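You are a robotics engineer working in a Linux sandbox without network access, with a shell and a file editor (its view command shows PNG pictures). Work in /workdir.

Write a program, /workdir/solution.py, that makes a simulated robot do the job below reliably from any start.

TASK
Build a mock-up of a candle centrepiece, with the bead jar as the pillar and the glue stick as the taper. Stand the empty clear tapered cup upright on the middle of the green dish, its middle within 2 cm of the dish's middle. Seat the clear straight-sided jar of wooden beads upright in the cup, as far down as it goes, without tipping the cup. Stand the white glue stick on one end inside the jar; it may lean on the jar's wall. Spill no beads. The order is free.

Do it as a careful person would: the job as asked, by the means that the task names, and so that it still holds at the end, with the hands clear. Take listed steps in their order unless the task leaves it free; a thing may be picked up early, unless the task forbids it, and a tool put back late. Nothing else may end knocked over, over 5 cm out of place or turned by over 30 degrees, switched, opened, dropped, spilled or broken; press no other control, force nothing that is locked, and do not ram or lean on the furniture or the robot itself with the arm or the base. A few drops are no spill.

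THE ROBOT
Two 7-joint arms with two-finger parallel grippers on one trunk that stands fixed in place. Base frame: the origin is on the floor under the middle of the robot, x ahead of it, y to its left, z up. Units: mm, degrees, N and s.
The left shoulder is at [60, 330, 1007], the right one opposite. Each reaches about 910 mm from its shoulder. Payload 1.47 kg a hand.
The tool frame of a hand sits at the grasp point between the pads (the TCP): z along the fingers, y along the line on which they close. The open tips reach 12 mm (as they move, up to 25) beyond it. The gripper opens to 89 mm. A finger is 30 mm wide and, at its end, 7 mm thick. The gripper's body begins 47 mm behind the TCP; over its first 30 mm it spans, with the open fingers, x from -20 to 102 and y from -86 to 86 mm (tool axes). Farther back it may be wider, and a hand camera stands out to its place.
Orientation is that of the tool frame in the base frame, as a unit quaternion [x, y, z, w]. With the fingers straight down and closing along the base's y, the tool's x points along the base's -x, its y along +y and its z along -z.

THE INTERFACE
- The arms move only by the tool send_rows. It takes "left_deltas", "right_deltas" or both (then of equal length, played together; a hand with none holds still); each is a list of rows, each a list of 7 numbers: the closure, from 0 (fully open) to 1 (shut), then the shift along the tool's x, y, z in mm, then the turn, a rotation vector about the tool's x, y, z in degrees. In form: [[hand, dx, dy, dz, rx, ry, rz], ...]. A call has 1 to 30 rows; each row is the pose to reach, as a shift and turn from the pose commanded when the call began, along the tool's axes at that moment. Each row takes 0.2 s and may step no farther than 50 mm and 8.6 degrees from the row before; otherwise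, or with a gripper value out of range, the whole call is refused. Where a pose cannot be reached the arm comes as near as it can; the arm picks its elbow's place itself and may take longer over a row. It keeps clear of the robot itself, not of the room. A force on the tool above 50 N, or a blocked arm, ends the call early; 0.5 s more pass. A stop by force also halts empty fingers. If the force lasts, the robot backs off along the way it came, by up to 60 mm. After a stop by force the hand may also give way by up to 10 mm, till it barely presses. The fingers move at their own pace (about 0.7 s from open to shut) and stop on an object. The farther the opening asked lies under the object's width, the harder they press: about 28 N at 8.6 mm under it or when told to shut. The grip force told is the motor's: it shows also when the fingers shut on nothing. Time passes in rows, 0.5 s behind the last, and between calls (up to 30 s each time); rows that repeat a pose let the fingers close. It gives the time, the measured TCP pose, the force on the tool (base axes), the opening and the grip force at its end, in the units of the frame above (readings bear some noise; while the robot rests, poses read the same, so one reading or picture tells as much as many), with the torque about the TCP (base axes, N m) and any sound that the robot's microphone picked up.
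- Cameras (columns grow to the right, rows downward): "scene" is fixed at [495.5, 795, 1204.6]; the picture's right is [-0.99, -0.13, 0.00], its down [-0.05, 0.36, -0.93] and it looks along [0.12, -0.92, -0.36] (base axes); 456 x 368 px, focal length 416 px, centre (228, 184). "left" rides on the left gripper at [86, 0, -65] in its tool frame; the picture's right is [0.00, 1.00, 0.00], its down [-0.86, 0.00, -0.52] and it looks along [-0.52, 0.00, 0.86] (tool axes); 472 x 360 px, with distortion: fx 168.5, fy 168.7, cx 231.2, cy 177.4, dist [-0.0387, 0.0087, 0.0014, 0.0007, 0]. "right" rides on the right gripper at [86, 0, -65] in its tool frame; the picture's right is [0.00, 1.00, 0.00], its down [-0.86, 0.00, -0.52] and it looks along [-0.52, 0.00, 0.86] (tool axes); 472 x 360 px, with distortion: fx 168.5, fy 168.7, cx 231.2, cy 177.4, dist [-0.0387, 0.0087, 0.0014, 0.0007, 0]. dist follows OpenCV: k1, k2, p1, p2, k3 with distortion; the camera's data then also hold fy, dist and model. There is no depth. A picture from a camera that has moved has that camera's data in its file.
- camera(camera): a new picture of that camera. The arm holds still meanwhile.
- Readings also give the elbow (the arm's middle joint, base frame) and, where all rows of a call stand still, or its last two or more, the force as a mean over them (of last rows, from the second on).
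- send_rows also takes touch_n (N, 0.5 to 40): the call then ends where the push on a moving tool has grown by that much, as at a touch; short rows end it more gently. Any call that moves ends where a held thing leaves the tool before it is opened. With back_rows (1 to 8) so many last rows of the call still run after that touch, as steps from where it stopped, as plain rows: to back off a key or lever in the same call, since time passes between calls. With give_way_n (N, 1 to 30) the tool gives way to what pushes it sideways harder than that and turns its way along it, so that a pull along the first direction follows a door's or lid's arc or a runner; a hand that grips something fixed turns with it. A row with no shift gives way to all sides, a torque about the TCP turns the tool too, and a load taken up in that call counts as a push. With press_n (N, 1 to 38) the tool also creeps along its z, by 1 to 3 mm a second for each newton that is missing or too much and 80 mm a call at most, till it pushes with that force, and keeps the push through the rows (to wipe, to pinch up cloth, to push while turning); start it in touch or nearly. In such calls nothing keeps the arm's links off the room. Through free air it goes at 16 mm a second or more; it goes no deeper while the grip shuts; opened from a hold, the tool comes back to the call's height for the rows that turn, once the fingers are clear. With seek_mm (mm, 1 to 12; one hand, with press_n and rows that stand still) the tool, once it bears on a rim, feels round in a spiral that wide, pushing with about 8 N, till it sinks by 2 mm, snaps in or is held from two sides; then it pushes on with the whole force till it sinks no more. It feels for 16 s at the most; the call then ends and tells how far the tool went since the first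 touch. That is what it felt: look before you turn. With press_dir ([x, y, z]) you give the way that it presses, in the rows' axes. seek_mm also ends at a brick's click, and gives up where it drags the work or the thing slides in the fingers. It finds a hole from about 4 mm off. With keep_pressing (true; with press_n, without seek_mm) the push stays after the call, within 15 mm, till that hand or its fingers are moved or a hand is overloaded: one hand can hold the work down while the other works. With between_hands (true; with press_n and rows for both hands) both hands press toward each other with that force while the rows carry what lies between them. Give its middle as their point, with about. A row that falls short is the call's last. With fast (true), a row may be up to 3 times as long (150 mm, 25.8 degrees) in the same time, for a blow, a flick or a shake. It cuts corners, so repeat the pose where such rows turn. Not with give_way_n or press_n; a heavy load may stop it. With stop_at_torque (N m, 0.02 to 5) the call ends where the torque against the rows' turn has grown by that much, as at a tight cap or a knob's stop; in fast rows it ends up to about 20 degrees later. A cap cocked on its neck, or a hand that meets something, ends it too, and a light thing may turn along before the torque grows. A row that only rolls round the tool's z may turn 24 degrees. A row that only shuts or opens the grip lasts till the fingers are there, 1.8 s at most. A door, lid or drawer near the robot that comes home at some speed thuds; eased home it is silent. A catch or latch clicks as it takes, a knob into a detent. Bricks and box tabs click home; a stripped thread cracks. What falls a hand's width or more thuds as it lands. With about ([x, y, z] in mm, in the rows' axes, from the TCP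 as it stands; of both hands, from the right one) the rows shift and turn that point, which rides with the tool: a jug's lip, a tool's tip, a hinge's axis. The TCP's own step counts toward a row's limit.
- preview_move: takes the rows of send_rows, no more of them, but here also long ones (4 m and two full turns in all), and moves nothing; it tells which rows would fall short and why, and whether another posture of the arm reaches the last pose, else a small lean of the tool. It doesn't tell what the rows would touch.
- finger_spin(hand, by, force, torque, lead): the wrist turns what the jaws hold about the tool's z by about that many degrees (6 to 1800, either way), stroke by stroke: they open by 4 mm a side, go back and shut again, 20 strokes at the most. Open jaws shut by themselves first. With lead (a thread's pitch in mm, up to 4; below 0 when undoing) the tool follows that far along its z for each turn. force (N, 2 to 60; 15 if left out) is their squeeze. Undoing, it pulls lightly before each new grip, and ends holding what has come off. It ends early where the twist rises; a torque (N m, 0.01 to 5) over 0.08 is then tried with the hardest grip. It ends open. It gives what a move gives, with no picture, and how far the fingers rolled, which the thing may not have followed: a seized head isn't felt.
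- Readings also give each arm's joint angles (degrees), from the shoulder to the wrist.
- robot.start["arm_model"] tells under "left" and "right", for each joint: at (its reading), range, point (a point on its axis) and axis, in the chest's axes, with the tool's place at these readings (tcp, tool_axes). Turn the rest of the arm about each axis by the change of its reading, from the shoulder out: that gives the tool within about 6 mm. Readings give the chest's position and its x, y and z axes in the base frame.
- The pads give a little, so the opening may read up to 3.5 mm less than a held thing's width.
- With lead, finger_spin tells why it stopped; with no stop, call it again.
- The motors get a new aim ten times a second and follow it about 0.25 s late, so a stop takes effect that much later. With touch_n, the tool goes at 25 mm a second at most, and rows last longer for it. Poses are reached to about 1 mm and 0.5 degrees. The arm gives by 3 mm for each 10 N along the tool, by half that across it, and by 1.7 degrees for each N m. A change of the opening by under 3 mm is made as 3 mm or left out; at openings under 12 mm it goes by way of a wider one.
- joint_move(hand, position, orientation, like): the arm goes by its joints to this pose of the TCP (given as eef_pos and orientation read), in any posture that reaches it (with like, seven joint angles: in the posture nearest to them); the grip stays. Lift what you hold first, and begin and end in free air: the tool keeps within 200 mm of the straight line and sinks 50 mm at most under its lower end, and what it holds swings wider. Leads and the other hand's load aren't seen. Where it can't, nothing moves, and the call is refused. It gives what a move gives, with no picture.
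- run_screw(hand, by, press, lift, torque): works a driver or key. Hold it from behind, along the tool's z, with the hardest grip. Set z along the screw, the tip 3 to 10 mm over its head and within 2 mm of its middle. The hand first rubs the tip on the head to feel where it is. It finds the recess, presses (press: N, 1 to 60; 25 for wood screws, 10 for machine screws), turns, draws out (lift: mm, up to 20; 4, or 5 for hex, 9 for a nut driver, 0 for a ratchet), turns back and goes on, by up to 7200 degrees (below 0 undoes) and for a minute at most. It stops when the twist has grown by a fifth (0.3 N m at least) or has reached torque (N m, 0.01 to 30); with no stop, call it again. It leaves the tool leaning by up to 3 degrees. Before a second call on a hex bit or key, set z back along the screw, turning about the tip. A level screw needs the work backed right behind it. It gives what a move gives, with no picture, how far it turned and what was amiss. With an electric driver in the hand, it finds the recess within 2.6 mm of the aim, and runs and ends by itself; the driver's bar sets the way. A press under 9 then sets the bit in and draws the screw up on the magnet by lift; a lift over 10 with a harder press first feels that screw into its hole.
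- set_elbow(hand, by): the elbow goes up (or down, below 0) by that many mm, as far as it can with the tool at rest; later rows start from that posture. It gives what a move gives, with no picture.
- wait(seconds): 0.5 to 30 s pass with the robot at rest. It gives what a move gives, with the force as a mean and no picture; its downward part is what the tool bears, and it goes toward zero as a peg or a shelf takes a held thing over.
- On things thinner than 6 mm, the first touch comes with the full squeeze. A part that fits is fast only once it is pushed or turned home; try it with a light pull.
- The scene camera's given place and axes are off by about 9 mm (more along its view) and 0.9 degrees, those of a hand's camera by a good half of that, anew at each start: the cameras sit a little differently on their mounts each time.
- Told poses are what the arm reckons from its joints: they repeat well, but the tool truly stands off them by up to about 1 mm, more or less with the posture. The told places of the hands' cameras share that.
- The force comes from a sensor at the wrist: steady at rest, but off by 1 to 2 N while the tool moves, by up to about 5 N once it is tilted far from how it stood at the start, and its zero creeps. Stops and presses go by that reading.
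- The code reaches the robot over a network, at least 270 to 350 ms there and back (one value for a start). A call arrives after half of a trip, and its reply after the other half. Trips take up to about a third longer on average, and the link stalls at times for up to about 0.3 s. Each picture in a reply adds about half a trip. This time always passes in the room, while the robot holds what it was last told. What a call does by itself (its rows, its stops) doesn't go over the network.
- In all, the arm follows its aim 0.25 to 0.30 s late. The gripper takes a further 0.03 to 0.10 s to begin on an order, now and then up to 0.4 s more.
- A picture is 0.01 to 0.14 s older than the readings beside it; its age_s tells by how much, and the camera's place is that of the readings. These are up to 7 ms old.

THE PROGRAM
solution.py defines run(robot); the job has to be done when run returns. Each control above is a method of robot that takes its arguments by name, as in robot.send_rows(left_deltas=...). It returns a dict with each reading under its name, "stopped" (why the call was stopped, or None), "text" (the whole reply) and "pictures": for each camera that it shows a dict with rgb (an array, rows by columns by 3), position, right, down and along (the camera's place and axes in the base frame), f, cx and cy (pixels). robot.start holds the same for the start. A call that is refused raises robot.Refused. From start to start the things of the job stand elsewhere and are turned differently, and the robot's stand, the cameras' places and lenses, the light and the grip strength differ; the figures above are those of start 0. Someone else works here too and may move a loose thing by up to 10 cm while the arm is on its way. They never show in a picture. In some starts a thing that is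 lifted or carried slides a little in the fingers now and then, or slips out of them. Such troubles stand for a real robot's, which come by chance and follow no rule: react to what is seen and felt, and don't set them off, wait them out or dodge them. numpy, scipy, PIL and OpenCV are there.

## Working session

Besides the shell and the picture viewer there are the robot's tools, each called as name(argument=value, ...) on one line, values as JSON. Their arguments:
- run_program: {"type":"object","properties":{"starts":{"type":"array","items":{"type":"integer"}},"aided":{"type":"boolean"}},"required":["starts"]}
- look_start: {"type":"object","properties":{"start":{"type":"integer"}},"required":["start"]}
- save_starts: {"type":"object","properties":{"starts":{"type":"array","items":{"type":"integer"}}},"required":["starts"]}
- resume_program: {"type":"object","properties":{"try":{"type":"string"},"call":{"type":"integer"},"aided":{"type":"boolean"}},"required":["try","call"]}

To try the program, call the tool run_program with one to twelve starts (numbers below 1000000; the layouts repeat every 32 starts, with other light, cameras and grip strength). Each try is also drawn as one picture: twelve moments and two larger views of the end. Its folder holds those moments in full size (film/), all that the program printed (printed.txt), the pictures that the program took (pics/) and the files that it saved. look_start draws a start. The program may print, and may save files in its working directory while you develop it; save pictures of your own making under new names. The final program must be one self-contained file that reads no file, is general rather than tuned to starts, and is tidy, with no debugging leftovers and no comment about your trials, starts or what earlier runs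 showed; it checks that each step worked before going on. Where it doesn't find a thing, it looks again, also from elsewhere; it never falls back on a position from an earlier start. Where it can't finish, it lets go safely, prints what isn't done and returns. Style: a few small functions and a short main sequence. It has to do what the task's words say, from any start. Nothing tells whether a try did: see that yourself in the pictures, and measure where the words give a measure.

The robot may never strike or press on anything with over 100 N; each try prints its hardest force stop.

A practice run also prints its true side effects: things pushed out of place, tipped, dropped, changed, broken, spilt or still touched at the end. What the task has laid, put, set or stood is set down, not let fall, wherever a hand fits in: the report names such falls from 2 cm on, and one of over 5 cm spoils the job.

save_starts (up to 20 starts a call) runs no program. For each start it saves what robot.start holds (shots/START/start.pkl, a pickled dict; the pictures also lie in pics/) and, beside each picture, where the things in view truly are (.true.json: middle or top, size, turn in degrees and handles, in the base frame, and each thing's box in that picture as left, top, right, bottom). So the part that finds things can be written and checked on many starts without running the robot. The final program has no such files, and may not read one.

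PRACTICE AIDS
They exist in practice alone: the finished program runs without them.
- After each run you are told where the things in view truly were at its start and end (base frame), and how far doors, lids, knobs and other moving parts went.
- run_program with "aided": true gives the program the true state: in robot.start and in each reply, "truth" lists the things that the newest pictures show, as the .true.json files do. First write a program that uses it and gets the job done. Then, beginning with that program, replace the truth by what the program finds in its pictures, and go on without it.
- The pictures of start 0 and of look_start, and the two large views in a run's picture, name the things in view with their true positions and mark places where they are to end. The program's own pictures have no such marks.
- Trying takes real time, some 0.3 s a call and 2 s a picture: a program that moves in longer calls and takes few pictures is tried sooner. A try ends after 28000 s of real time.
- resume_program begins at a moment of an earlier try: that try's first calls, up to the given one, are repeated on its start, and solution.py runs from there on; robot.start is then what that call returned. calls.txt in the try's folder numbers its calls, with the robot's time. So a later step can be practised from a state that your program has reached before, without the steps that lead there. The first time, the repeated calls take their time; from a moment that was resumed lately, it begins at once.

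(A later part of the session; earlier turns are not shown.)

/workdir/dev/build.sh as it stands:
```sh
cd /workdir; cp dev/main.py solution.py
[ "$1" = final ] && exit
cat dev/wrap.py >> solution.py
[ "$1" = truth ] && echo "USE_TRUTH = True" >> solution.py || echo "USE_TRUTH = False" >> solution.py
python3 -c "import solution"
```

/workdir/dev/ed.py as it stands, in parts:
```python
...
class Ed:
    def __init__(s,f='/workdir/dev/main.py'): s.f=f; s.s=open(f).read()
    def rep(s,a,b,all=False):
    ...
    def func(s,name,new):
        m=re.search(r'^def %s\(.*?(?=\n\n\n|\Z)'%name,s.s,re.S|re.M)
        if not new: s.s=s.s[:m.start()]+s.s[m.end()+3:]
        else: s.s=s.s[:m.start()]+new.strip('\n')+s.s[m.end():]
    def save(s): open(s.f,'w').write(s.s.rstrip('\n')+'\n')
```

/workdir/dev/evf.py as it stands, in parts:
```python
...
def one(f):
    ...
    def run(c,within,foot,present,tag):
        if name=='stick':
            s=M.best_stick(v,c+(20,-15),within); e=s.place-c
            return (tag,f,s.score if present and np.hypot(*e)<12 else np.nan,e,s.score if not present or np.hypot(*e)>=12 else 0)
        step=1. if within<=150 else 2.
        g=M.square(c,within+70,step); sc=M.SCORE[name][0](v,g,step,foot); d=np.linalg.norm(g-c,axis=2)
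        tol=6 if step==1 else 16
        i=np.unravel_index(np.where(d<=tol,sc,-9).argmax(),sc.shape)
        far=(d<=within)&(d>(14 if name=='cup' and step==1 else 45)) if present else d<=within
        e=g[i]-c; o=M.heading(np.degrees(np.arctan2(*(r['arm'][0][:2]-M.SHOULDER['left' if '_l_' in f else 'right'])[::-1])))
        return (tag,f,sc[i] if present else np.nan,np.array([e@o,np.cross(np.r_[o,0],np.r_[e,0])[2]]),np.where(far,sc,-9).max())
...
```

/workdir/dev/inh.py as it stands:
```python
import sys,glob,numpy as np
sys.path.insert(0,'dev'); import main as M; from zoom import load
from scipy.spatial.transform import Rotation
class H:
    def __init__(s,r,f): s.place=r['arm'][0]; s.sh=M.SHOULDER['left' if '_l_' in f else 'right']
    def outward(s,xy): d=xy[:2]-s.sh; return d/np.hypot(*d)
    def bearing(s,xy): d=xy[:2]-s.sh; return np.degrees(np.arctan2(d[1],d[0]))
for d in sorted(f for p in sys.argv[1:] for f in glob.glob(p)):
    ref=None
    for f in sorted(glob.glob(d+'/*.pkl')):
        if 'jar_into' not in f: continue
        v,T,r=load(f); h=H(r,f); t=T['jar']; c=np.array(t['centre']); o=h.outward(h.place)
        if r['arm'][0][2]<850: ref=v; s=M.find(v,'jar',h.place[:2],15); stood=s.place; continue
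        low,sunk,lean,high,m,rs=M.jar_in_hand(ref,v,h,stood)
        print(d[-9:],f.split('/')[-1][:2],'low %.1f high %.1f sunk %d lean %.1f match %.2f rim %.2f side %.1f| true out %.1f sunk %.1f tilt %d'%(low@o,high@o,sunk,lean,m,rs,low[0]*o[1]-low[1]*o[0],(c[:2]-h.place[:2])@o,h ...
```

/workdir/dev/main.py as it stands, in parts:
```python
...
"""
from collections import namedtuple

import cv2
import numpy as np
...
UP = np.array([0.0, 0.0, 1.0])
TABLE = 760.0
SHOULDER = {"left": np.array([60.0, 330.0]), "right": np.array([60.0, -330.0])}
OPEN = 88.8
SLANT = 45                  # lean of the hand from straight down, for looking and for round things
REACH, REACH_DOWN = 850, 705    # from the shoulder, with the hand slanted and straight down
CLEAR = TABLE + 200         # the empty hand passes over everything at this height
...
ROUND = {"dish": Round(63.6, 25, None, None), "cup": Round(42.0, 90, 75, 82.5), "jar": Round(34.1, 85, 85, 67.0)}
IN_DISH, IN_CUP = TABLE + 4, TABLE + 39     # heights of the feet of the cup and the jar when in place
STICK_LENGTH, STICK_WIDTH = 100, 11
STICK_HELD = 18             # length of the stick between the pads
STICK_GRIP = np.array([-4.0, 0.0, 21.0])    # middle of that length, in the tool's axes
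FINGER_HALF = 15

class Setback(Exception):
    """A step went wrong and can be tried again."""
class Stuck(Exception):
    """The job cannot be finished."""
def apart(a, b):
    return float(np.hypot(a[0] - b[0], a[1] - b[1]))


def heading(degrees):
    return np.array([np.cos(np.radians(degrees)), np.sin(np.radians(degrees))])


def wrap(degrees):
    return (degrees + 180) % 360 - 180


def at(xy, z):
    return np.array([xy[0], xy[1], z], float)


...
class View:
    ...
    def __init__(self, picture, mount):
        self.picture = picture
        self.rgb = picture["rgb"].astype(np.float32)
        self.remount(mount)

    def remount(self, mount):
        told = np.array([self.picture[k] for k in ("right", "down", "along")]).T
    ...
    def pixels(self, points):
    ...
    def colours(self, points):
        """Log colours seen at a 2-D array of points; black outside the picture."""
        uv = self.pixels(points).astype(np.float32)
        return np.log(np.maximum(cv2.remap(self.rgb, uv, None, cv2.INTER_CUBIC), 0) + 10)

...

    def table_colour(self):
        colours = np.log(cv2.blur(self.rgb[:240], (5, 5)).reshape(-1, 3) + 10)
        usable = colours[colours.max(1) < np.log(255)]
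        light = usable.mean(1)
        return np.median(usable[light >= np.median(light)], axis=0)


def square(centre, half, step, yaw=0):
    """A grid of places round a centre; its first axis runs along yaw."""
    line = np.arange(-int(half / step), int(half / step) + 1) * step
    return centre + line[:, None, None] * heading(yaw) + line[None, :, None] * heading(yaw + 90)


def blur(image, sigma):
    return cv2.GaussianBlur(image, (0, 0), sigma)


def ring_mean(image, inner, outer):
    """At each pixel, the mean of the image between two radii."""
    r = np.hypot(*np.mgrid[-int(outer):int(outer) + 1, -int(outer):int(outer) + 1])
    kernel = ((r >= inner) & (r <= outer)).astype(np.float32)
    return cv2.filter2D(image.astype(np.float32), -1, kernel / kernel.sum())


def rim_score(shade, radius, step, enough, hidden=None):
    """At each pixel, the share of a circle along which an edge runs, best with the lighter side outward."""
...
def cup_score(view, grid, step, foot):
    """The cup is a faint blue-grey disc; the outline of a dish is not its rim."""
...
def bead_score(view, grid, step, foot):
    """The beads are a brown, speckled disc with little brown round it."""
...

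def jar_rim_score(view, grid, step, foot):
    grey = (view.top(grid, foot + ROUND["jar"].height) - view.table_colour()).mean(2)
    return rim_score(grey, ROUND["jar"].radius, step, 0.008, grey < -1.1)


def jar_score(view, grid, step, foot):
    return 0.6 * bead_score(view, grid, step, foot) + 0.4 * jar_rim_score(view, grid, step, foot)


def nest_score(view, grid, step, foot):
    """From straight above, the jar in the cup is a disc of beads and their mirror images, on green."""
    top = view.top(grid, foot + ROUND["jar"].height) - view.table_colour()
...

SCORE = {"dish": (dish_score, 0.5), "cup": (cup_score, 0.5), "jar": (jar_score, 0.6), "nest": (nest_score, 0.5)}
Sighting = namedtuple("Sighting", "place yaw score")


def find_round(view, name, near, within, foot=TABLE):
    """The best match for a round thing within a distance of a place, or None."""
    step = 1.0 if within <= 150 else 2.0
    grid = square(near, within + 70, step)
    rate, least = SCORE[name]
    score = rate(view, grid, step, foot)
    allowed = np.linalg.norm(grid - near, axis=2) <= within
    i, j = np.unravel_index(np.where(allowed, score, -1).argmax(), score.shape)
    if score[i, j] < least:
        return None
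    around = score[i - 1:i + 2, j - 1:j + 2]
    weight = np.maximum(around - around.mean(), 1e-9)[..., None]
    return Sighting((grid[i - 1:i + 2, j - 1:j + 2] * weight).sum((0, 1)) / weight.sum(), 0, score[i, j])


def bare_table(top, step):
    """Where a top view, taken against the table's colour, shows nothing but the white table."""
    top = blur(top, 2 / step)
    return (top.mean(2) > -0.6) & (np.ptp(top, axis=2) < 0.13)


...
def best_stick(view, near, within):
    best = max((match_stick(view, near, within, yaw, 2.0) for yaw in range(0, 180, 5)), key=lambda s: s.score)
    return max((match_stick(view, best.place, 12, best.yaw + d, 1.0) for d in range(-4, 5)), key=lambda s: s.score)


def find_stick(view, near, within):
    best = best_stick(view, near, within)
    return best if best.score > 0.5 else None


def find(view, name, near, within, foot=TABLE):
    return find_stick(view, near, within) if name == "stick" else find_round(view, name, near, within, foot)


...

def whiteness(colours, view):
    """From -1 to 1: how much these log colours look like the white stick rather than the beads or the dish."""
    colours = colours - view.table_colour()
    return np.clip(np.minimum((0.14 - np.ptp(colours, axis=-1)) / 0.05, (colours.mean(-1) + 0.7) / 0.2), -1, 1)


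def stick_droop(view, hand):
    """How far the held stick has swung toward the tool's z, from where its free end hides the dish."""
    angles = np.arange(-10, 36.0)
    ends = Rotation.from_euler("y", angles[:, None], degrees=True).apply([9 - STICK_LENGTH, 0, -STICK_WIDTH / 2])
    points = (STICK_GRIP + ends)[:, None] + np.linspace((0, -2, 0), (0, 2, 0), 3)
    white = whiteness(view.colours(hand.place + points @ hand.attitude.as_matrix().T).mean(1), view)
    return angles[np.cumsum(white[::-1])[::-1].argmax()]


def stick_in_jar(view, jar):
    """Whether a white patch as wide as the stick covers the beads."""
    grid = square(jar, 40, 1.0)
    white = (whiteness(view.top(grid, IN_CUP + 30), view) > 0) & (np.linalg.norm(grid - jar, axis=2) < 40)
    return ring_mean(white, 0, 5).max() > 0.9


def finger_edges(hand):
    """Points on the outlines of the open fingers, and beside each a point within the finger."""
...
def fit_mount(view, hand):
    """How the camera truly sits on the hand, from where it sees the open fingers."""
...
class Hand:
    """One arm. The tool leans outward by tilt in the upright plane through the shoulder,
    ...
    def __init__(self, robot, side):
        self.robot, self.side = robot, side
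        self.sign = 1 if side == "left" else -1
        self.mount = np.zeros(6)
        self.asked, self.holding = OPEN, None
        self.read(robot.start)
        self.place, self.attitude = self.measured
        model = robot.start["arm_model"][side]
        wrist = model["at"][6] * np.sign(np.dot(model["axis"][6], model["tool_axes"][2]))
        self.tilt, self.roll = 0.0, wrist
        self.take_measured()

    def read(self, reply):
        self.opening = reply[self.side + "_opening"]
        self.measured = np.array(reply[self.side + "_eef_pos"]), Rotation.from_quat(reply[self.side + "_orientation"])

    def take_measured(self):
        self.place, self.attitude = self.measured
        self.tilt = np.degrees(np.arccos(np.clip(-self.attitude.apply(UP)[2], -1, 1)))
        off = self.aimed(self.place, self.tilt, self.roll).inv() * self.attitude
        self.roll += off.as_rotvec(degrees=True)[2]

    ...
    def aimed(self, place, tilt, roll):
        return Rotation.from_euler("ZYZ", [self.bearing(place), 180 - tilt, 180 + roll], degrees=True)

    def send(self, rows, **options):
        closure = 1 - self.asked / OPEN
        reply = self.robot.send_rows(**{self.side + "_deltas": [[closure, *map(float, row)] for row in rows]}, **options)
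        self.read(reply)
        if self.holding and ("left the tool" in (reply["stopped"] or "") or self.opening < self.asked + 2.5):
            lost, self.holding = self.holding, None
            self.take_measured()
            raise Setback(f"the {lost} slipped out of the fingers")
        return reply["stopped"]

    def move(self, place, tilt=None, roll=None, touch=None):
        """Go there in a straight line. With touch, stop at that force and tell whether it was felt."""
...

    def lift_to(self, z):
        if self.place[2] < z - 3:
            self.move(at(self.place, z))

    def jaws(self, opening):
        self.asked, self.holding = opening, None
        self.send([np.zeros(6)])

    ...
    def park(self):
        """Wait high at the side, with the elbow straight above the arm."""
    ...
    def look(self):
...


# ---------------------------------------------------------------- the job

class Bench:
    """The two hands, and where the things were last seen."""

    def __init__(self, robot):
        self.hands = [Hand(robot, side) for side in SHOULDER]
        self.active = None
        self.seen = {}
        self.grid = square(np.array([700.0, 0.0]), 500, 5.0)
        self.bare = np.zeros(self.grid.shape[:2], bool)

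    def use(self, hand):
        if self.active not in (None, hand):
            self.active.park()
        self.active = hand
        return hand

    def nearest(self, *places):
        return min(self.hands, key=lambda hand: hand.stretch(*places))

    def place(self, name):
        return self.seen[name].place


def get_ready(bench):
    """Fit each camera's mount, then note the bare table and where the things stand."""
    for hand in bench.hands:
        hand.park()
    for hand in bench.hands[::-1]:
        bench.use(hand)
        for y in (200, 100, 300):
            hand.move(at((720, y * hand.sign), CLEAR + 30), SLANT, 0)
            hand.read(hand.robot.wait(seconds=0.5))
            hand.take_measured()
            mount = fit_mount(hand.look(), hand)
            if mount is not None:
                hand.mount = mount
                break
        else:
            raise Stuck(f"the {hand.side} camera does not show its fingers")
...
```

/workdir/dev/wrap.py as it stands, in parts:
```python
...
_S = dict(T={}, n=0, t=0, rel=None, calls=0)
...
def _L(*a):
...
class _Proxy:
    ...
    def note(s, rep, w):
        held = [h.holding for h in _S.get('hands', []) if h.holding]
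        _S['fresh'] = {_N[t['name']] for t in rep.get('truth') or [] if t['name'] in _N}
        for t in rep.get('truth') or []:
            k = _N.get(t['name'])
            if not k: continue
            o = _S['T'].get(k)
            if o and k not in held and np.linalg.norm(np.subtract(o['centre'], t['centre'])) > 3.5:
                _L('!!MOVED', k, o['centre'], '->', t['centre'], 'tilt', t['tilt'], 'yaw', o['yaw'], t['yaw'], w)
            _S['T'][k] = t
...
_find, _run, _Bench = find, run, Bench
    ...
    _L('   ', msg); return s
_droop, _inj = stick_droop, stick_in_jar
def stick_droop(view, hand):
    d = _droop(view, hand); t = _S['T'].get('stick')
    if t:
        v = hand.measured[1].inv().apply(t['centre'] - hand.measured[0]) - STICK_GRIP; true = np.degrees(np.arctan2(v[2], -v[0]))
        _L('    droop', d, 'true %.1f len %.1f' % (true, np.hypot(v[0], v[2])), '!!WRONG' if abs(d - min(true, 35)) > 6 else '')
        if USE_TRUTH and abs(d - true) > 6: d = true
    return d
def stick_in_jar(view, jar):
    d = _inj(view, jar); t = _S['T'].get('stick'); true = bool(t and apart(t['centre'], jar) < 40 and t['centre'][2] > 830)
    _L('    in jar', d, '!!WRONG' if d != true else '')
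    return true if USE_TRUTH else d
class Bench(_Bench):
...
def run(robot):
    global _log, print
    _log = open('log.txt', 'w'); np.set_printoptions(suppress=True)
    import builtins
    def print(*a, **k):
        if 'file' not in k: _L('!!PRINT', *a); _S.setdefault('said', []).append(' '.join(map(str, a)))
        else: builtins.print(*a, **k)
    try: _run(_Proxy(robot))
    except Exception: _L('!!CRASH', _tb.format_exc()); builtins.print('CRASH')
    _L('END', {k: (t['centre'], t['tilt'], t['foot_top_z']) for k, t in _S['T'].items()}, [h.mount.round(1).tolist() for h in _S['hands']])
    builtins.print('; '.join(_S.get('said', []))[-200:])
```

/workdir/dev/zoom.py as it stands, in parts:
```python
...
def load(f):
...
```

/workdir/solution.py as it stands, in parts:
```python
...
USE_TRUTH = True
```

View /tmp/a.png

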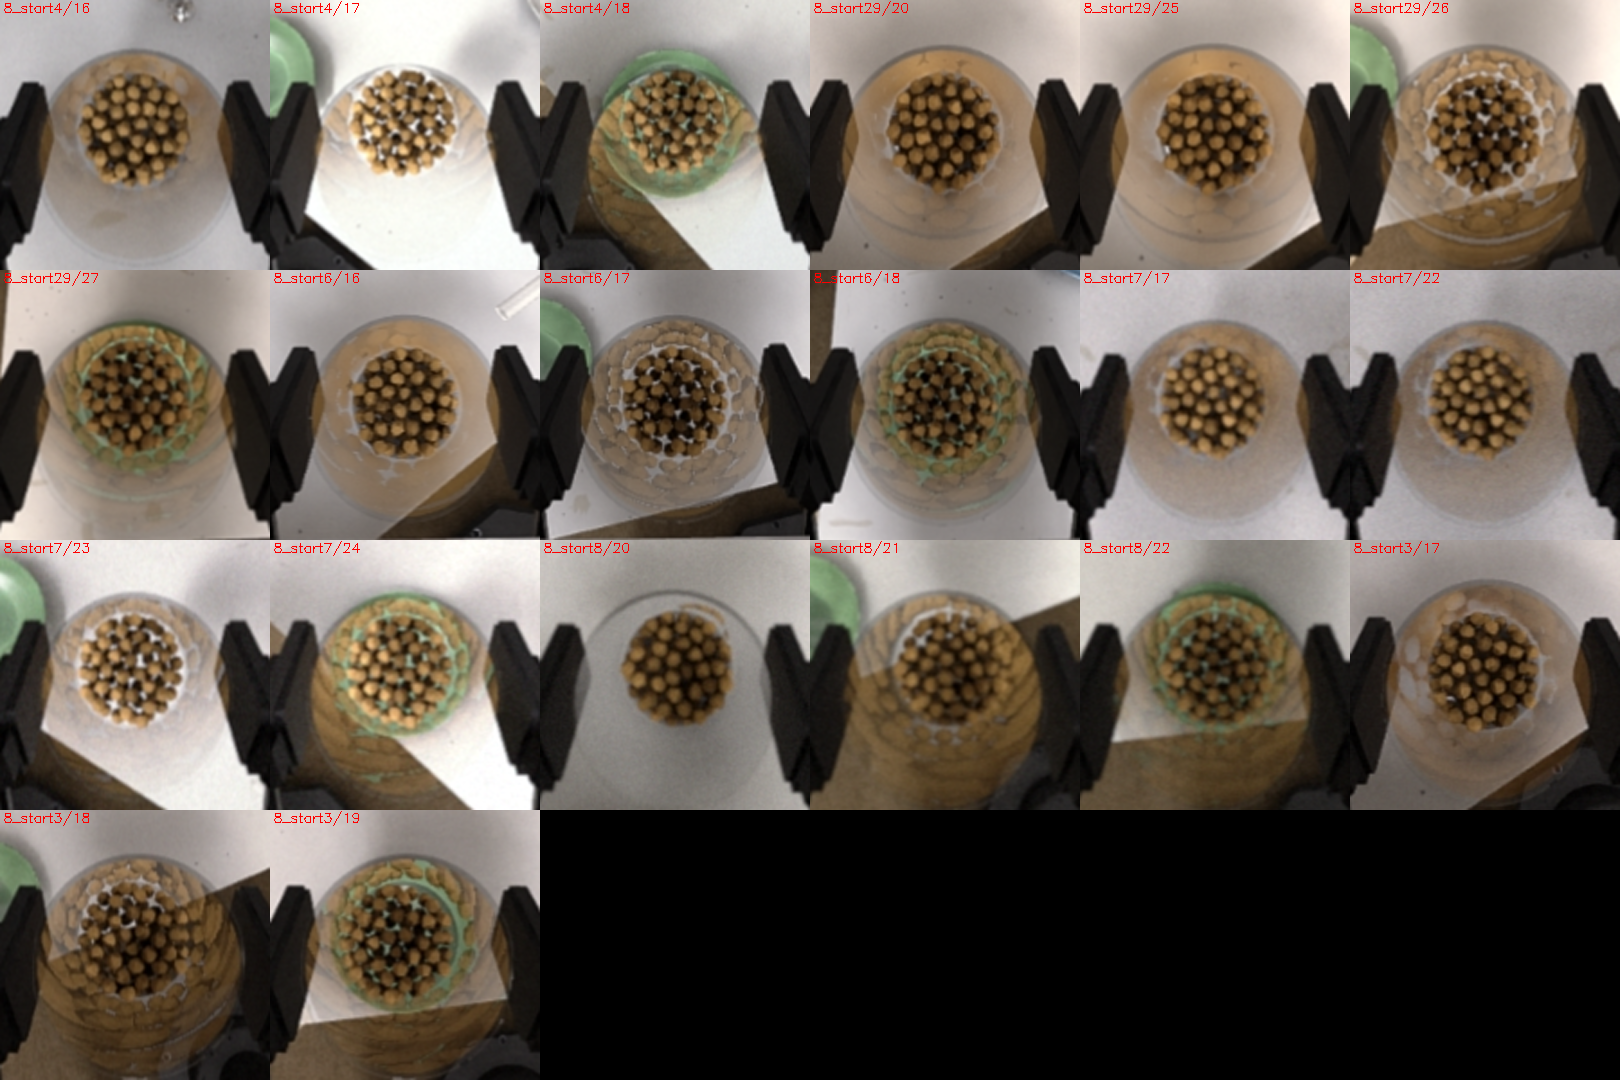

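```bash
cd /workdir && python3 - <<'E'
import sys; sys.path.insert(0,'/workdir/dev'); from ed import Ed
e=Ed()
e.func('jar_in_hand','''
def bead_pattern(view, xy, foot, yaw, half):
    top = np.exp(view.top(square(xy, half, 1.0, yaw), foot + 18) - view.table_colour())
    return blur(np.maximum(top[..., 0] - np.maximum(top[..., 1], top[..., 2]), 0), 1.0)


def jar_in_hand(view, hand, beads):
    """How far the held jar's foot is ahead of the TCP, how far it has sunk, and how it leans outward."""
    xy, yaw, foot = hand.place[:2], hand.bearing(hand.place), hand.place[2] - ROUND["jar"].grasp_height
    half = len(beads) // 2 + 12
    matches = {sunk: cv2.matchTemplate(bead_pattern(view, xy, foot - sunk, yaw, half), beads, cv2.TM_CCOEFF_NORMED)
               [:, 9:-9].max(1) for sunk in range(-2, 21, 2)}
    sunk = max(matches, key=lambda s: matches[s].max())
    low = matches[sunk].argmax() - 12
    shifts, arc = np.arange(-12, 12.1, 0.5), ROUND["jar"].radius * heading(yaw + np.arange(-45, 46, 3)).T
    rims = xy + shifts[:, None, None] * heading(yaw) + arc
    grey = view.top(rims, foot - sunk + ROUND["jar"].height).mean(2)
    edge = np.clip(np.gradient(blur(grey, 1.0), axis=0), -0.03, 0.03).mean(1)
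    high = shifts[edge.argmax()]
    lean = np.degrees(np.arctan2(low - high, ROUND["jar"].height - 18))
    return low, sunk, lean, high, matches[sunk].max(), edge.max()
''')
e.save()
s=open('/workdir/dev/inh.py').read()
s=s[:s.index("        if r['arm'][0][2]<850")]+'''        if r['arm'][0][2]<850: s=M.find(v,'jar',h.place[:2],15); beads=M.bead_pattern(v,s.place,M.TABLE,h.bearing(h.place),HALF); print(d[-9:],'stood err',(s.place-c[:2]).round(1),end=' '); continue
        low,sunk,lean,high,m,rs=M.jar_in_hand(v,h,beads)
        print(f.split('/')[-1][:2],'low %.1f high %.1f sunk %d lean %.1f match %.2f rim %.3f | true out %.1f sunk %.1f tilt %d'%(low,high,sunk,lean,m,rs,(c[:2]-h.place[:2])@o,h.place[2]-42.5-c[2],t['tilt']))
'''
open('/workdir/dev/inh.py','w').write('import os; HALF=int(os.environ.get("HALF",24))\n'+s)
E
HALF=24 python3 dev/inh.py 'runs/00[78]_*'
```

```text
07_start0 stood err [-0.1  0.4] 21 low 2.0 high 1.5 sunk 2 lean 0.4 match 0.75 rim 0.026 | true out 1.5 sunk 0.1 tilt 1
22 low 2.0 high 0.5 sunk 0 lean 1.3 match 0.73 rim 0.030 | true out 1.6 sunk -0.5 tilt 1
07_start1 stood err [ 1.  -0.1] 21 low 1.0 high 1.0 sunk 2 lean 0.0 match 0.90 rim 0.030 | true out 0.9 sunk -0.6 tilt 0
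22 low 1.0 high 1.0 sunk 2 lean 0.0 match 0.87 rim 0.030 | true out 0.9 sunk 0.3 tilt 0
08_start0 stood err [0.5 0.7] 17 low 3.0 high 2.0 sunk 0 lean 0.9 match 0.89 rim 0.030 | true out 2.5 sunk 0.3 tilt 1
18 low 3.0 high 3.0 sunk 2 lean 0.0 match 0.86 rim 0.030 | true out 2.6 sunk 0.2 tilt 0
8_start29 stood err [10.3  6.5] 8_start29 stood err [ 7.3 -0.5] 26 low 10.0 high 2.0 sunk -2 lean 6.8 match 0.83 rim 0.030 | true out 3.3 sunk 0.0 tilt 0
27 low 11.0 high 0.5 sunk 4 lean 8.9 match 0.74 rim 0.030 | true out 1.6 sunk 4.3 tilt 3
08_start3 stood err [10.6  5.2] 18 low -8.0 high -0.5 sunk -2 lean -6.4 match 0.07 rim 0.030 | true out 0.8 sunk -0.8 tilt 2
19 low -12.0 high -1.5 sunk -2 lean -8.9 match 0.17 rim 0.017 | true out -0.4 sunk 0.2 tilt 2
08_start4 stood err [0.4 0.3] 17 low 4.0 high -2.5 sunk 12 lean 5.5 match 0.86 rim 0.029 | true out 0.3 sunk 9.5 tilt 5
18 low 3.0 high -3.5 sunk 16 lean 5.5 match 0.80 rim 0.029 | true out -0.5 sunk 11.2 tilt 6
08_start5 stood err [-0.4  0.2] 17 low 1.0 high 0.5 sunk 2 lean 0.4 match 0.84 rim 0.030 | true out 1.4 sunk -0.2 tilt 0
18 low 1.0 high 1.5 sunk 4 lean -0.4 match 0.84 rim 0.030 | true out 1.5 sunk -0.5 tilt 0
08_start6 stood err [-0.6 -0.8] 17 low 0.0 high 0.0 sunk 2 lean 0.0 match 0.83 rim 0.030 | true out -0.4 sunk 1.3 tilt 0
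18 low 0.0 high -1.0 sunk 0 lean 0.9 match 0.85 rim 0.030 | true out 0.7 sunk 1.1 tilt 0
08_start7 stood err [ 0.2 -0.2] 08_start7 stood err [0.1 1.1] 23 low 1.0 high 0.0 sunk 2 lean 0.9 match 0.69 rim 0.030 | true out 0.5 sunk -0.4 tilt 1
24 low 1.0 high -1.0 sunk 2 lean 1.7 match 0.68 rim 0.030 | true out 0.5 sunk 0.0 tilt 1
08_start8 stood err [ 0.7 -1. ] 21 low 3.0 high 0.5 sunk -2 lean 2.1 match 0.72 rim 0.030 | true out 1.8 sunk 0.0 tilt 0
22 low 1.0 high 1.0 sunk 4 lean 0.0 match 0.82 rim 0.030 | true out 0.6 sunk 0.9 tilt 0
```

```bash
cd /workdir && python3 - <<'E'
s=open('dev/main.py').read()
i=s.index('# ---------------------------------------------------------------- the job')
job='''# ---------------------------------------------------------------- the job

class Bench:
    """The two hands, where the things were last seen, and where the table is bare."""

    def __init__(self, robot):
        self.hands = [Hand(robot, side) for side in SHOULDER]
        self.active = None
        self.seen = {}
        self.grid = square(np.array([700.0, 0.0]), 500, 5.0)
        self.bare = np.zeros(self.grid.shape[:2], bool)

    def use(self, hand):
        if self.active not in (None, hand):
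            self.active.park()
        self.active = hand
        return hand

    def nearest(self, *places):
        return min(self.hands, key=lambda hand: hand.stretch(*places))

    def place(self, name):
        return self.seen[name].place

    def note(self, name, xy):
        self.seen[name] = Sighting(np.array(xy[:2]), 0, 0)

    def on_dish(self, name):
        return name != "dish" and name in self.seen and apart(self.place(name), self.place("dish")) < 35


def get_ready(bench):
    """Fit each camera's mount, then note the bare table and where the things stand."""
    for hand in bench.hands:
        hand.park()
    for hand in bench.hands:
        bench.use(hand)
        for y in (200, 100, 300):
            hand.move(at((720, y * hand.sign), CLEAR + 30), SLANT, 0)
            hand.settle()
            mount = fit_mount(hand.look(), hand)
            if mount is not None:
                hand.mount = mount
                break
        else:
            raise Stuck(f"the {hand.side} camera does not show its fingers")
        for y in (260, 60):
            survey(bench, hand, (600, y * hand.sign), ("dish", "cup", "jar", "stick"))


def survey(bench, hand, xy, names):
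    """Look over the table from high up and keep the best sighting of each thing."""
    bench.use(hand).lift_to(CLEAR)
    hand.move(at(xy, CLEAR + 30), SLANT, 0)
    view = hand.look()
    in_front = view.pixels(np.dstack([bench.grid, np.full(bench.bare.shape, TABLE)]))[..., 1] < 270
    bench.bare |= in_front & bare_table(view.top(bench.grid, TABLE), 5.0)
    for name in names:
        sighting = find(view, name, view.place[:2] + 70 * hand.outward(view.place), 280)
        if not sighting or bench.nearest(sighting.place).stretch(sighting.place) > REACH + 30:
            continue
        if name not in bench.seen or sighting.score > bench.seen[name].score:
            bench.seen[name] = sighting


def look_over(hand, xy, z=CLEAR, short=45):
    """A picture from above a place, or from somewhat short of it."""
    if apart(hand.place, xy) > short + 40:
        hand.lift_to(CLEAR)
    hand.move(at(xy - short * hand.outward(xy), z), SLANT, 0)
    return hand.look()


def locate(bench, name, hand=None):
    """See a thing from above and return the view. If it is not where it was, search the table for it."""
    lookouts = [(x, y) for x in (620, 720, 540) for y in (-120, 120, -350, 350)]
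    if name in bench.seen:
        lookouts.sort(key=lambda xy: apart(xy, bench.place(name) - (60, 0)))
    while True:
        for _ in range(3):
            if name not in bench.seen:
                break
            last = bench.place(name)
            viewer = hand or bench.active
            if viewer.stretch(last) > REACH + 30:
                viewer = bench.nearest(last)
            view = look_over(bench.use(viewer), last)
            sighting = find(view, name, last, 140)
            if not sighting:
                del bench.seen[name]
                break
            bench.seen[name] = sighting
            if apart(sighting.place, last) < 25:
                return view
        if not lookouts:
            raise Stuck(f"the {name} was not found")
        xy = lookouts.pop(0)
        survey(bench, bench.nearest(xy), xy, [name])


def free_spot(bench, hand, name, reach):
    """Bare table that both hands reach, as far as may be from the other things."""
    survey(bench, hand, (620, 20 * hand.sign), [])
    room = cv2.distanceTransform(bench.bare.astype(np.uint8), cv2.DIST_L2, 3) * 5.0
    stretch = np.max([np.linalg.norm(bench.grid - shoulder, axis=2) for shoulder in SHOULDER.values()], axis=0)
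    others = np.min([np.linalg.norm(bench.grid - s.place, axis=2) for n, s in bench.seen.items() if n != name], axis=0)
    worth = np.minimum(others, 200) + 1.5 * np.minimum(room, 100) - 0.1 * stretch
    worth[(stretch > reach) | (room < 40) | (others < 125)] = -np.inf
    if not np.isfinite(worth.max()):
        raise Stuck(f"there is no free spot to pass the {name} on")
    return bench.grid[np.unravel_index(worth.argmax(), worth.shape)]


def foot_height(bench, name):
    return IN_DISH if bench.on_dish(name) else TABLE


def pick_round(bench, hand, name):
    """Take the cup or the jar by its top, after a last look from close by."""
    shape, foot = ROUND[name], foot_height(bench, name)
    kind, within = ("cup on dish", 12) if name == "cup" and bench.on_dish(name) else (name, 110)
    for _ in range(4):
        last = bench.place(name)
        sighting = find(look_over(hand, last, foot + shape.grasp_height + 45), kind, last, within)
        if not sighting:
            raise Setback(f"the {name} is no longer there")
        bench.seen[name] = sighting
        if hand.stretch(sighting.place) > REACH + 15:
            raise Setback(f"the {name} has moved out of reach")
        if apart(sighting.place, last) < 4:
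            break
    else:
        raise Setback(f"the {name} keeps moving")
    if hand.move(at(sighting.place, foot + shape.grasp_height), touch=4):
        raise Setback(f"the fingers met something on the way to the {name}")
    hand.grip(name, shape.width)


def carry(bench, hand, xy):
    """Carry low over the table, and higher only where the other tall thing is in the way."""
    name = hand.holding
    other = bench.seen.get("jar" if name == "cup" else "cup")
    way = np.linspace(hand.place[:2], xy, 50)
    blocked = other is not None and np.linalg.norm(way - other.place, axis=1).min() < 110
    hand.lift_to(TABLE + (118 if blocked else 48) + ROUND[name].grasp_height)
    hand.move(at(xy, hand.place[2]))


def set_down(bench, hand, foot, slack=22):
    """Lower the held round thing till it bears. Let go only if that is at the right height, and tell."""
    name = hand.holding
    level = foot + ROUND[name].grasp_height
    if not hand.move(at(hand.place, level - 15), touch=4) or hand.place[2] > level + slack:
        return False
    bench.note(name, hand.place)
    hand.jaws(OPEN)
    hand.move(hand.place - 60 * hand.attitude.apply(UP))
    return True


def cup_onto_dish(bench, hand):
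    """Hold the cup over the dish, see the dish through it, and set it down on the middle."""
    for _ in range(3):
        dish = bench.place("dish")
        carry(bench, hand, dish)
        sighting = find(hand.look(), "dish", dish, 120)
        if not sighting or hand.stretch(sighting.place) > REACH + 15:
            break
        bench.seen["dish"] = sighting
        if apart(sighting.place, dish) < 4 and set_down(bench, hand, IN_DISH, 18):
            return
    raise Setback("the cup could not be set on the dish")


def jar_into_cup(bench, hand):
    """See the cup from beside it, then lower the jar into it, allowing for how the jar hangs in the fingers."""
    beads = bead_template(hand.look(), hand)
    cup, outward = bench.place("cup"), hand.outward(bench.place("cup"))
    across = np.array([-outward[1], outward[0]])
    over = IN_DISH + ROUND["cup"].height + 25 + ROUND["jar"].grasp_height
    carry(bench, hand, cup - 75 * outward + 125 * across * np.sign((hand.place[:2] - cup) @ across + 0.1))
    hand.lift_to(over)
    view = hand.look()
    sighting = find(view, "cup on dish", cup, 25)
    if not sighting or apart(sighting.place, cup) > 6 or not find(view, "dish", bench.place("dish"), 8):
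        raise Setback("the cup has moved")
    cup = (cup + sighting.place) / 2
    for shift in (0, 0, -3 * outward, 3 * outward, 3 * across, -3 * across):
        hand.move(at(cup, over))
        ahead, sunk, lean = jar_in_hand(hand.look(), hand, beads)
        if abs(lean) > 3:
            hand.move(hand.place, hand.tilt - lean)
            ahead, sunk, lean = jar_in_hand(hand.look(), hand, beads)
        hand.move(at(cup + shift - ahead * outward, over + sunk - 12))
        if set_down(bench, hand, IN_CUP + sunk, 14):
            return
        hand.lift_to(over)
    raise Setback("the jar did not go down into the cup")


def bring_round(bench, name, goal, finish):
    """Take the cup or the jar to its goal, or to where the other hand can go on with it."""
    if name not in bench.seen:
        locate(bench, name)
    hand = bench.nearest(bench.place(name), bench.place(goal))
    spot = None
    if hand.stretch(bench.place(name), bench.place(goal)) > REACH:
        hand = bench.nearest(bench.place(name))
        if hand is bench.nearest(bench.place(goal)):
            raise Stuck(f"the {name} or the {goal} is out of reach")
        spot = free_spot(bench, hand, name, REACH - 50)
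    if not bench.on_dish(name):
        locate(bench, name, hand)
    if hand.stretch(bench.place(name)) > REACH + 15:
        return
    pick_round(bench, bench.use(hand), name)
    if spot is None:
        return finish(bench, hand)
    carry(bench, hand, spot)
    if not set_down(bench, hand, TABLE):
        raise Setback(f"the {name} did not come to rest on the table")


def stick_grasp(bench, hand):
    """The place and the roll for taking the better end of the stick from straight above."""
    stick, choices = bench.seen["stick"], []
    for yaw in (stick.yaw, stick.yaw + 180):
        xy = stick.place + heading(yaw) * STICK_TO_TCP
        roll = wrap(hand.bearing(xy) - yaw)
        crowded = max(0, 130 - min(apart(xy + d * heading(yaw), bench.place("jar")) for d in (0, 40, 80)))
        cost = 3 * max(hand.stretch(xy), REACH_DOWN - 20) + 0.2 * abs(roll) + 3 * crowded + 500 * (abs(roll) > 165)
        choices.append((cost, xy, roll))
    return min(choices, key=lambda choice: choice[0])[1:]


def pick_stick(bench, hand):
    """Pinch one end of the lying stick, so that it hangs down once the hand is level."""
    xy, roll = stick_grasp(bench, hand)
    hand.move(at(xy, CLEAR), 0, roll)
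    hand.jaws(34)
    hand.move(at(xy, TABLE + 45))
    if not hand.move(at(xy, TABLE + 14), touch=3) or hand.place[2] > TABLE + 29:
        raise Setback("the fingers did not come down on the table")
    hand.move(at(xy, hand.place[2] + 1.5))
    hand.grip("stick", STICK_WIDTH)
    hand.lift_to(TABLE + 80)


def lay_stick(bench, hand, spot, yaw):
    """Lay the stick down with its middle at the spot and its held end toward yaw."""
    xy = spot + heading(yaw) * STICK_TO_TCP
    hand.move(at(xy, hand.place[2]), 0, wrap(hand.bearing(xy) - yaw))
    hand.move(at(xy, TABLE + 26), touch=12)
    bench.note("stick", spot)
    hand.jaws(34)
    hand.lift_to(TABLE + 70)
    hand.jaws(OPEN)


def stand_stick(bench, hand):
    """Turn the stick upright, lower it into the middle of the jar and push it down among the beads."""
    jar = bench.place("jar")
    rim = IN_CUP + ROUND["jar"].height
    over = rim + STICK_LENGTH + 30
    if apart(hand.place, jar) > 200:
        halt = jar + 160 * (hand.place[:2] - jar) / apart(hand.place, jar) + (50, 0)
        halt -= hand.outward(halt) * max(hand.stretch(halt) - REACH + 30, 0)
        hand.move(at(halt, TABLE + 145), SLANT, 0)
    hand.lift_to(over)
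    hand.move(at(jar - 10 * hand.outward(jar), over), 62, 0)
    droop = stick_droop(hand.look(), hand)
    if droop > 32:
        hand.move(at(jar - 40 * hand.outward(jar), over))
        droop = stick_droop(hand.look(), hand, 22)
    if droop > 55:
        raise Setback("the stick has swung too far in the fingers")
    grip = hand.aimed(at(jar, over), 90 - droop, 0).apply(STICK_GRIP)
    hand.move(at(jar - grip[:2], over), 90 - droop)
    level = rim + FINGER_HALF + 5 - 25 * np.sin(np.radians(max(droop, 0)))
    hand.move(at(hand.place, level), touch=4)
    if hand.place[2] > level + 25:
        raise Setback("the stick met something above the beads")
    hand.jaws(45)
    hand.lift_to(over)
    hand.jaws(OPEN)


def bring_stick(bench):
    """Take the stick to the jar, or to where the other hand can go on with it."""
    def able(hand):
        return hand.stretch(stick_grasp(bench, hand)[0]) <= REACH_DOWN

    locate(bench, "stick")
    if not any(map(able, bench.hands)):
        raise Stuck("the stick lies out of reach")
    hand = min(filter(able, bench.hands), key=lambda hand: hand.stretch(bench.place("jar")))
    direct = hand.stretch(bench.place("jar")) <= REACH + 10
    spot = None if direct else free_spot(bench, hand, "stick", REACH_DOWN)
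    if hand is not bench.active or not direct:
        locate(bench, "stick", hand)
    if hand is not bench.active or not able(hand):
        return
    pick_stick(bench, hand)
    if direct:
        stand_stick(bench, hand)
    else:
        lay_stick(bench, hand, spot, 90 * hand.sign)


def inspect(bench):
    """Look at the dish and return the name of the first thing that it still lacks."""
    view = locate(bench, "dish")
    dish = bench.place("dish")
    jar = find(view, "jar in cup", dish, 30)
    if jar:
        bench.seen["jar"] = bench.seen["cup"] = jar
        if apart(jar.place, dish) > 20:
            raise Stuck("the cup with the jar stands off the dish's middle")
        return None if stick_in_jar(view, jar.place) else "stick"
    if not bench.on_dish("cup"):
        return "cup"
    cup = find(look_over(bench.active, dish, CLEAR, 110), "cup on dish", bench.place("cup"), 25)
    if not cup:
        del bench.seen["cup"]
        return "cup"
    bench.seen["cup"] = cup
    return "jar" if apart(cup.place, dish) < 12 else "cup"


def put_back(bench):
    """After a setback: set a held thing down where it was taken, and get the hand clear."""
    hand = bench.active
    name = hand.holding
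    with suppress(Setback):
        if name == "stick":
            hand.lift_to(CLEAR + 55)
            yaw = min((bench.seen[name].yaw + turn for turn in (0, 180)),
                      key=lambda yaw: hand.stretch(bench.place(name) + heading(yaw)))
            lay_stick(bench, hand, bench.place(name), yaw)
        elif name:
            carry(bench, hand, bench.place(name))
            set_down(bench, hand, foot_height(bench, name), 40)
    if hand.lost:
        bench.note(hand.lost, hand.place)
        hand.lost = None
    hand.jaws(OPEN)
    hand.lift_to(CLEAR)


def run(robot):
    bench = Bench(robot)
    missing = "cup"
    try:
        get_ready(bench)
        for _ in range(20):
            try:
                missing = inspect(bench)
                if missing == "cup":
                    bring_round(bench, "cup", "dish", cup_onto_dish)
                elif missing == "jar":
                    bring_round(bench, "jar", "cup", jar_into_cup)
                elif missing == "stick":
                    bring_stick(bench)
                else:
                    break
            except Setback as setback:
                print(f"Trying again: {setback}.")
                put_back(bench)
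    except (Stuck, robot.Refused) as reason:
        print(f"Stopping: {reason}.")
        if bench.active:
            put_back(bench)
    if bench.active:
        bench.active.park()
    steps = ["cup", "jar", "stick"]
    print("Not in place: " + ", ".join(steps[steps.index(missing):]) if missing else "The centrepiece is built.")
'''
open('dev/main.py','w').write(s[:i]+job)
import sys; sys.path.insert(0,'/workdir/dev'); from ed import Ed
e=Ed()
e.rep('from collections import namedtuple\n','from collections import namedtuple\nfrom contextlib import suppress\n')
e.rep('''STICK_HELD = 18             # length of the stick between the pads
STICK_GRIP = np.array([-4.0, 0.0, 21.0])    # middle of that length, in the tool's axes
''','''STICK_TO_TCP = 46           # from the held stick's middle, along it
STICK_GRIP = np.array([-4.0, 0.0, 21.0])    # where the pads pinch it, in the tool's axes
''')
e.rep('''        self.remount(mount)

    def remount''','''        colours = np.log(cv2.blur(self.rgb[:240], (5, 5)).reshape(-1, 3) + 10)
        usable = colours[colours.max(1) < np.log(255)]
        self.table_colour = np.median(usable[usable.mean(1) >= np.median(usable.mean(1))], axis=0)
        self.remount(mount)

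    def remount''')
i=e.s.index('\n    def table_colour'); j=e.s.index('\n\ndef square'); e.s=e.s[:i]+e.s[j:]
e.rep(' - view.table_colour()','',True)
e.rep('''"""Log colours seen at a 2-D array of points; black outside the picture."""''','''"""Log colours, against the table's, seen at a 2-D array of points; black outside the picture."""''')
e.rep('cv2.INTER_CUBIC), 0) + 10)','cv2.INTER_CUBIC), 0) + 10) - self.table_colour')
e.rep('''    colours = colours
''','')
e.rep('''"""Where a top view, taken against the table's colour, shows nothing but the white table."""''','''"""Where a top view shows nothing but the white table."""''')
e.func('jar_rim_score','')
e.func('jar_score','''
def jar_score(view, grid, step, foot):
    grey = view.top(grid, foot + ROUND["jar"].height).mean(2)
    rim = rim_score(grey, ROUND["jar"].radius, step, 0.008, grey < -1.1)
    return 0.6 * bead_score(view, grid, step, foot) + 0.4 * rim
''')
i=e.s.index('SCORE = {'); j=e.s.index('def find_round')
e.s=e.s[:i]+'''Sighting = namedtuple("Sighting", "place yaw score")
FINDERS = {     # score, height of the foot, least score
    "dish": (dish_score, TABLE, 0.5), "cup": (cup_score, TABLE, 0.55), "jar": (jar_score, TABLE, 0.72),
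    "cup on dish": (cup_score, IN_DISH, 0.4), "jar in cup": (nest_score, IN_CUP, 0.45), "stick": (None, TABLE, 0.62)}


'''+e.s[j:]
e.func('find_round','''
def match_round(view, name, near, within):
    rate, foot, _ = FINDERS[name]
    step = 1.0 if within <= 150 else 2.0
    grid = square(near, within + 70, step)
    score = rate(view, grid, step, foot)
    away = np.linalg.norm(grid - near, axis=2)
    i, j = np.unravel_index(np.where(away <= within, score - 0.1 * away / max(within, 12), -1).argmax(), score.shape)
    around = score[i - 1:i + 2, j - 1:j + 2]
    weight = np.maximum(around - around.mean(), 1e-9)[..., None]
    return Sighting((grid[i - 1:i + 2, j - 1:j + 2] * weight).sum((0, 1)) / weight.sum(), 0, score[i, j])
''')
e.func('find_stick','')
e.func('find','''
def find(view, name, near, within):
    """The best match for a thing within a distance of a place, or None. A wide search asks for less."""
    best = best_stick(view, near, within) if name == "stick" else match_round(view, name, near, within)
    return best if best.score > FINDERS[name][2] * (1 if within <= 150 else 0.8) else None
''')
e.func('bead_pattern','''
def bead_pattern(view, xy, foot, yaw, half):
    top = np.exp(view.top(square(xy, half, 1.0, yaw), foot + 18))
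    return blur(np.maximum(top[..., 0] - top[..., 1:].max(2), 0).astype(np.float32), 1.0)


def rim_ahead(view, hand, sunk):
    """How far the middle of the held jar's rim is ahead of the TCP, from the rim's far side."""
    yaw, shifts = hand.bearing(hand.place), np.arange(-12, 12.1, 0.5)
    arc = hand.place[:2] + ROUND["jar"].radius * heading(yaw + np.arange(-45, 46, 3)).T
    grey = view.top(arc + shifts[:, None, None] * heading(yaw), hand.place[2] - sunk).mean(2)
    edge = np.tanh(np.gradient(blur(grey, 1.0), axis=0) / 0.03).mean(1)
    return shifts[edge.argmax()]


def bead_template(view, hand):
    """How the beads lie in the jar that has just been gripped."""
    middle = hand.place[:2] + rim_ahead(view, hand, 0) * hand.outward(hand.place)
    return bead_pattern(view, middle, TABLE, hand.bearing(hand.place), 24)
''')
e.func('jar_in_hand','''
def jar_in_hand(view, hand, beads):
    """How far the held jar's foot is ahead of the TCP, how far it has sunk, and how it leans outward."""
    def match(sunk):
        foot = hand.place[2] - sunk - ROUND["jar"].grasp_height
        seen = bead_pattern(view, hand.place[:2], foot, hand.bearing(hand.place), len(beads) // 2 + 12)
        return cv2.matchTemplate(seen, beads, cv2.TM_CCOEFF_NORMED)[:, 9:-9].max(1)

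    sunk = max(range(-2, 21, 2), key=lambda sunk: match(sunk).max())
    if match(sunk).max() < 0.4:
        return rim_ahead(view, hand, 0), 0, 0
    ahead = match(sunk).argmax() - 12
    return ahead, sunk, np.degrees(np.arctan2(ahead - rim_ahead(view, hand, sunk), ROUND["jar"].height - 18))
''')
e.func('whiteness','')
e.func('stick_droop','''
def stick_droop(view, hand, about=0):
    """How far the held stick has swung toward the tool's z, from where its free end hides the dish."""
    angles = about + np.arange(-10, 36.0)
    ends = Rotation.from_euler("y", angles[:, None], degrees=True).apply([9 - STICK_LENGTH, 0, -STICK_WIDTH / 2])
    points = (STICK_GRIP + ends)[:, None] + np.linspace((0, -2, 0), (0, 2, 0), 3)
    colours = view.colours(hand.place + points @ hand.attitude.as_matrix().T).mean(1)
    white = np.clip(np.minimum((0.14 - np.ptp(colours, axis=1)) / 0.05, (colours.mean(1) + 0.7) / 0.2), -1, 1)
    return angles[np.cumsum(white[::-1])[::-1].argmax()]
''')
e.func('stick_in_jar','''
def stick_in_jar(view, jar):
    """Whether a colourless patch as wide as the stick lies within the jar's rim."""
    grid = square(jar, 40, 1.0)
    top = view.top(grid, IN_CUP + ROUND["jar"].height)
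    plain = (np.ptp(top, axis=2) < 0.3) & (top[..., 1] - top[..., 0] < 0.05) & (top.mean(2) > -1.3)
    return ring_mean(plain & (np.linalg.norm(grid - jar, axis=2) < 29), 0, 4).max() > 0.9
''')
e.rep('''        self.asked, self.holding = OPEN, None
''','''        self.asked, self.holding, self.lost = OPEN, None, None
''')
e.rep('''            lost, self.holding = self.holding, None
            self.take_measured()
            raise Setback(f"the {lost} slipped out of the fingers")''','''            self.lost, self.holding = self.holding, None
            self.take_measured()
            raise Setback(f"the {self.lost} slipped out of the fingers")''')
e.rep('''    def lift_to(self''','''    def settle(self):
        self.read(self.robot.wait(seconds=0.5))
        self.take_measured()

    def lift_to(self''')
e.save()

w=open('dev/wrap.py').read()
i=w.index('def find(view'); j=w.index('_droop, _inj')
w=w[:i]+'''def find(view, kind, near, within):
    s = _find(view, kind, near, within); name = kind.split()[0]; t = _S['T'].get(name); foot = FINDERS[kind][1]
    msg = 'find %s w%d: %s' % (kind, within, s and (s.place.round(1).tolist(), s.yaw, round(float(s.score), 2)))
    if t:
        c = np.array(t['centre']); there = apart(c, near) <= within and name in _S['fresh'] and (abs(t['foot_top_z'][0] - foot) < 12)
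        if s: msg += ' err %s' % (s.place - c[:2]).round(1) + ((' wrong' if apart(s.place, c) > 20 else '') if within > 150 else ' !!WRONG' if apart(s.place, c) > (7 if name == 'stick' else 4) else '')
        elif there: msg += ' !!MISSED' if within <= 150 else ' missed'
    _L('   ', msg); return s
_jih = jar_in_hand
def jar_in_hand(view, hand, beads):
    r = _jih(view, hand, beads); t = _S['T'].get('jar')
    if t:
        c = np.array(t['centre']); out = (c[:2] - hand.measured[0][:2]) @ hand.outward(c); sunk = hand.measured[0][2] - 42.5 - c[2]
        _L('    inhand', np.round(r, 1), 'true out %.1f sunk %.1f tilt %d' % (out, sunk, t['tilt']), '!!WRONG' if abs(abs(r[2]) - t['tilt']) > 3.5 or abs(r[0] - out - 24 * np.sin(np.radians(r[2]))) > 2.5 else '')
    return r
'''+w[j:]
w=w.replace("def stick_droop(view, hand):\n    d = _droop(view, hand)","def stick_droop(view, hand, about=0):\n    d = _droop(view, hand, about)").replace("min(true, 35)","min(true, 35 + about)").replace("        if USE_TRUTH and abs(d - true) > 6: d = true\n","").replace("return true if USE_TRUTH else d","return d")
w=w.replace("if o and k not in held and","if o and k not in held and not (k == 'stick' and o['centre'][2] > 840 and t['centre'][2] > 840) and")
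w=w.replace("builtins.print('; '.join(_S.get('said', []))[-200:])","builtins.print(_S.get('said', [''])[-1])")
w=w.replace("print(*a, **k):\n        if 'file' not in k: _L('!!PRINT', *a)","print(*a, **k):\n        if 'file' not in k: _L('!!PRINT' if 'built' not in str(a) else 'PRINT', *a)")
open('dev/wrap.py','w').write(w)
s=open('dev/evf.py').read()
s=s.replace("M.SCORE[name][0]","M.FINDERS['jar in cup' if name=='nest' else name][0]")
open('dev/evf.py','w').write(s)
E
bash dev/build.sh dev; python3 -m pyflakes dev/main.py 2>&1 | head; python3 - <<'E'
import sys,glob,numpy as np
sys.path.insert(0,'/workdir/dev'); import main as M; from zoom import load
o={True:[],False:[]}
for f in sorted(glob.glob('/workdir/runs/00[78]_*/*inspect*.pkl')):
    v,T,r=load(f)
    if 'jar' not in T or T['jar']['centre'][2]<830 or M.apart(T['jar']['centre'],r['arm'][0])>70: continue
    j=M.find(v,'jar in cup',np.array(T['dish']['centre'][:2]),30).place
    grid=M.square(j,40,1.); top=v.top(grid,884.)
    plain = (np.ptp(top, axis=2) < 0.3) & (top[..., 1] - top[..., 0] < 0.05) & (top.mean(2) > -1.3)
    o[bool('stick' in T and T['stick']['centre'][2]>830)].append(round(float(M.ring_mean(plain & (np.linalg.norm(grid - j, axis=2) < 29), 0, 4).max()),2))
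print(o)
v,T,r=load(glob.glob('/workdir/runs/008_start29/13*.pkl')[0]); c=np.array(T['cup']['centre'][:2]); g=M.square(c,180,1.); s=M.cup_score(v,g,1.,760.); d=np.linalg.norm(g-c,axis=2); s[(d<14)|(d>110)]=0; i=np.unravel_index(s.argmax(),s.shape); print(g[i],s[i],c,T['dish']['centre']); print(v.top(M.square(g[i],20,10.),850.)[::2,::2].round(2).tolist())
E
```

```text
python3.13: No module named pyflakes
{True: [1.0, 1.0, 1.0, 1.0, 1.0, 1.0, 1.0, 1.0], False: [0.73, 0.59, 0.55, 0.59, 0.53, 0.59, 0.73, 0.71, 0.8, 0.71, 0.86, 0.86, 0.33, 0.33, 0.24, 0.27, 0.35, 0.18, 0.2, 0.22, 0.41, 0.39, 0.22]}
[665. 147.] 0.6998432582732921 [677. 155.] [748.0, 317.0, 773.0]
[[[-0.28999999165534973, -0.2800000011920929, -0.2800000011920929], [-0.550000011920929, -0.5299999713897705, -0.5199999809265137], [-0.5199999809265137, -0.5099999904632568, -0.5]], [[-0.4300000071525574, -0.4000000059604645, -0.4000000059604645], [-0.44999998807907104, -0.4399999976158142, -0.44999998807907104], [-0.44999998807907104, -0.4399999976158142, -0.46000000834465027]], [[-0.3400000035762787, -0.28999999165534973, -0.30000001192092896], [-0.38999998569488525, -0.3700000047683716, -0.3700000047683716], [-0.4300000071525574, -0.41999998688697815, -0.41999998688697815]]]
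```

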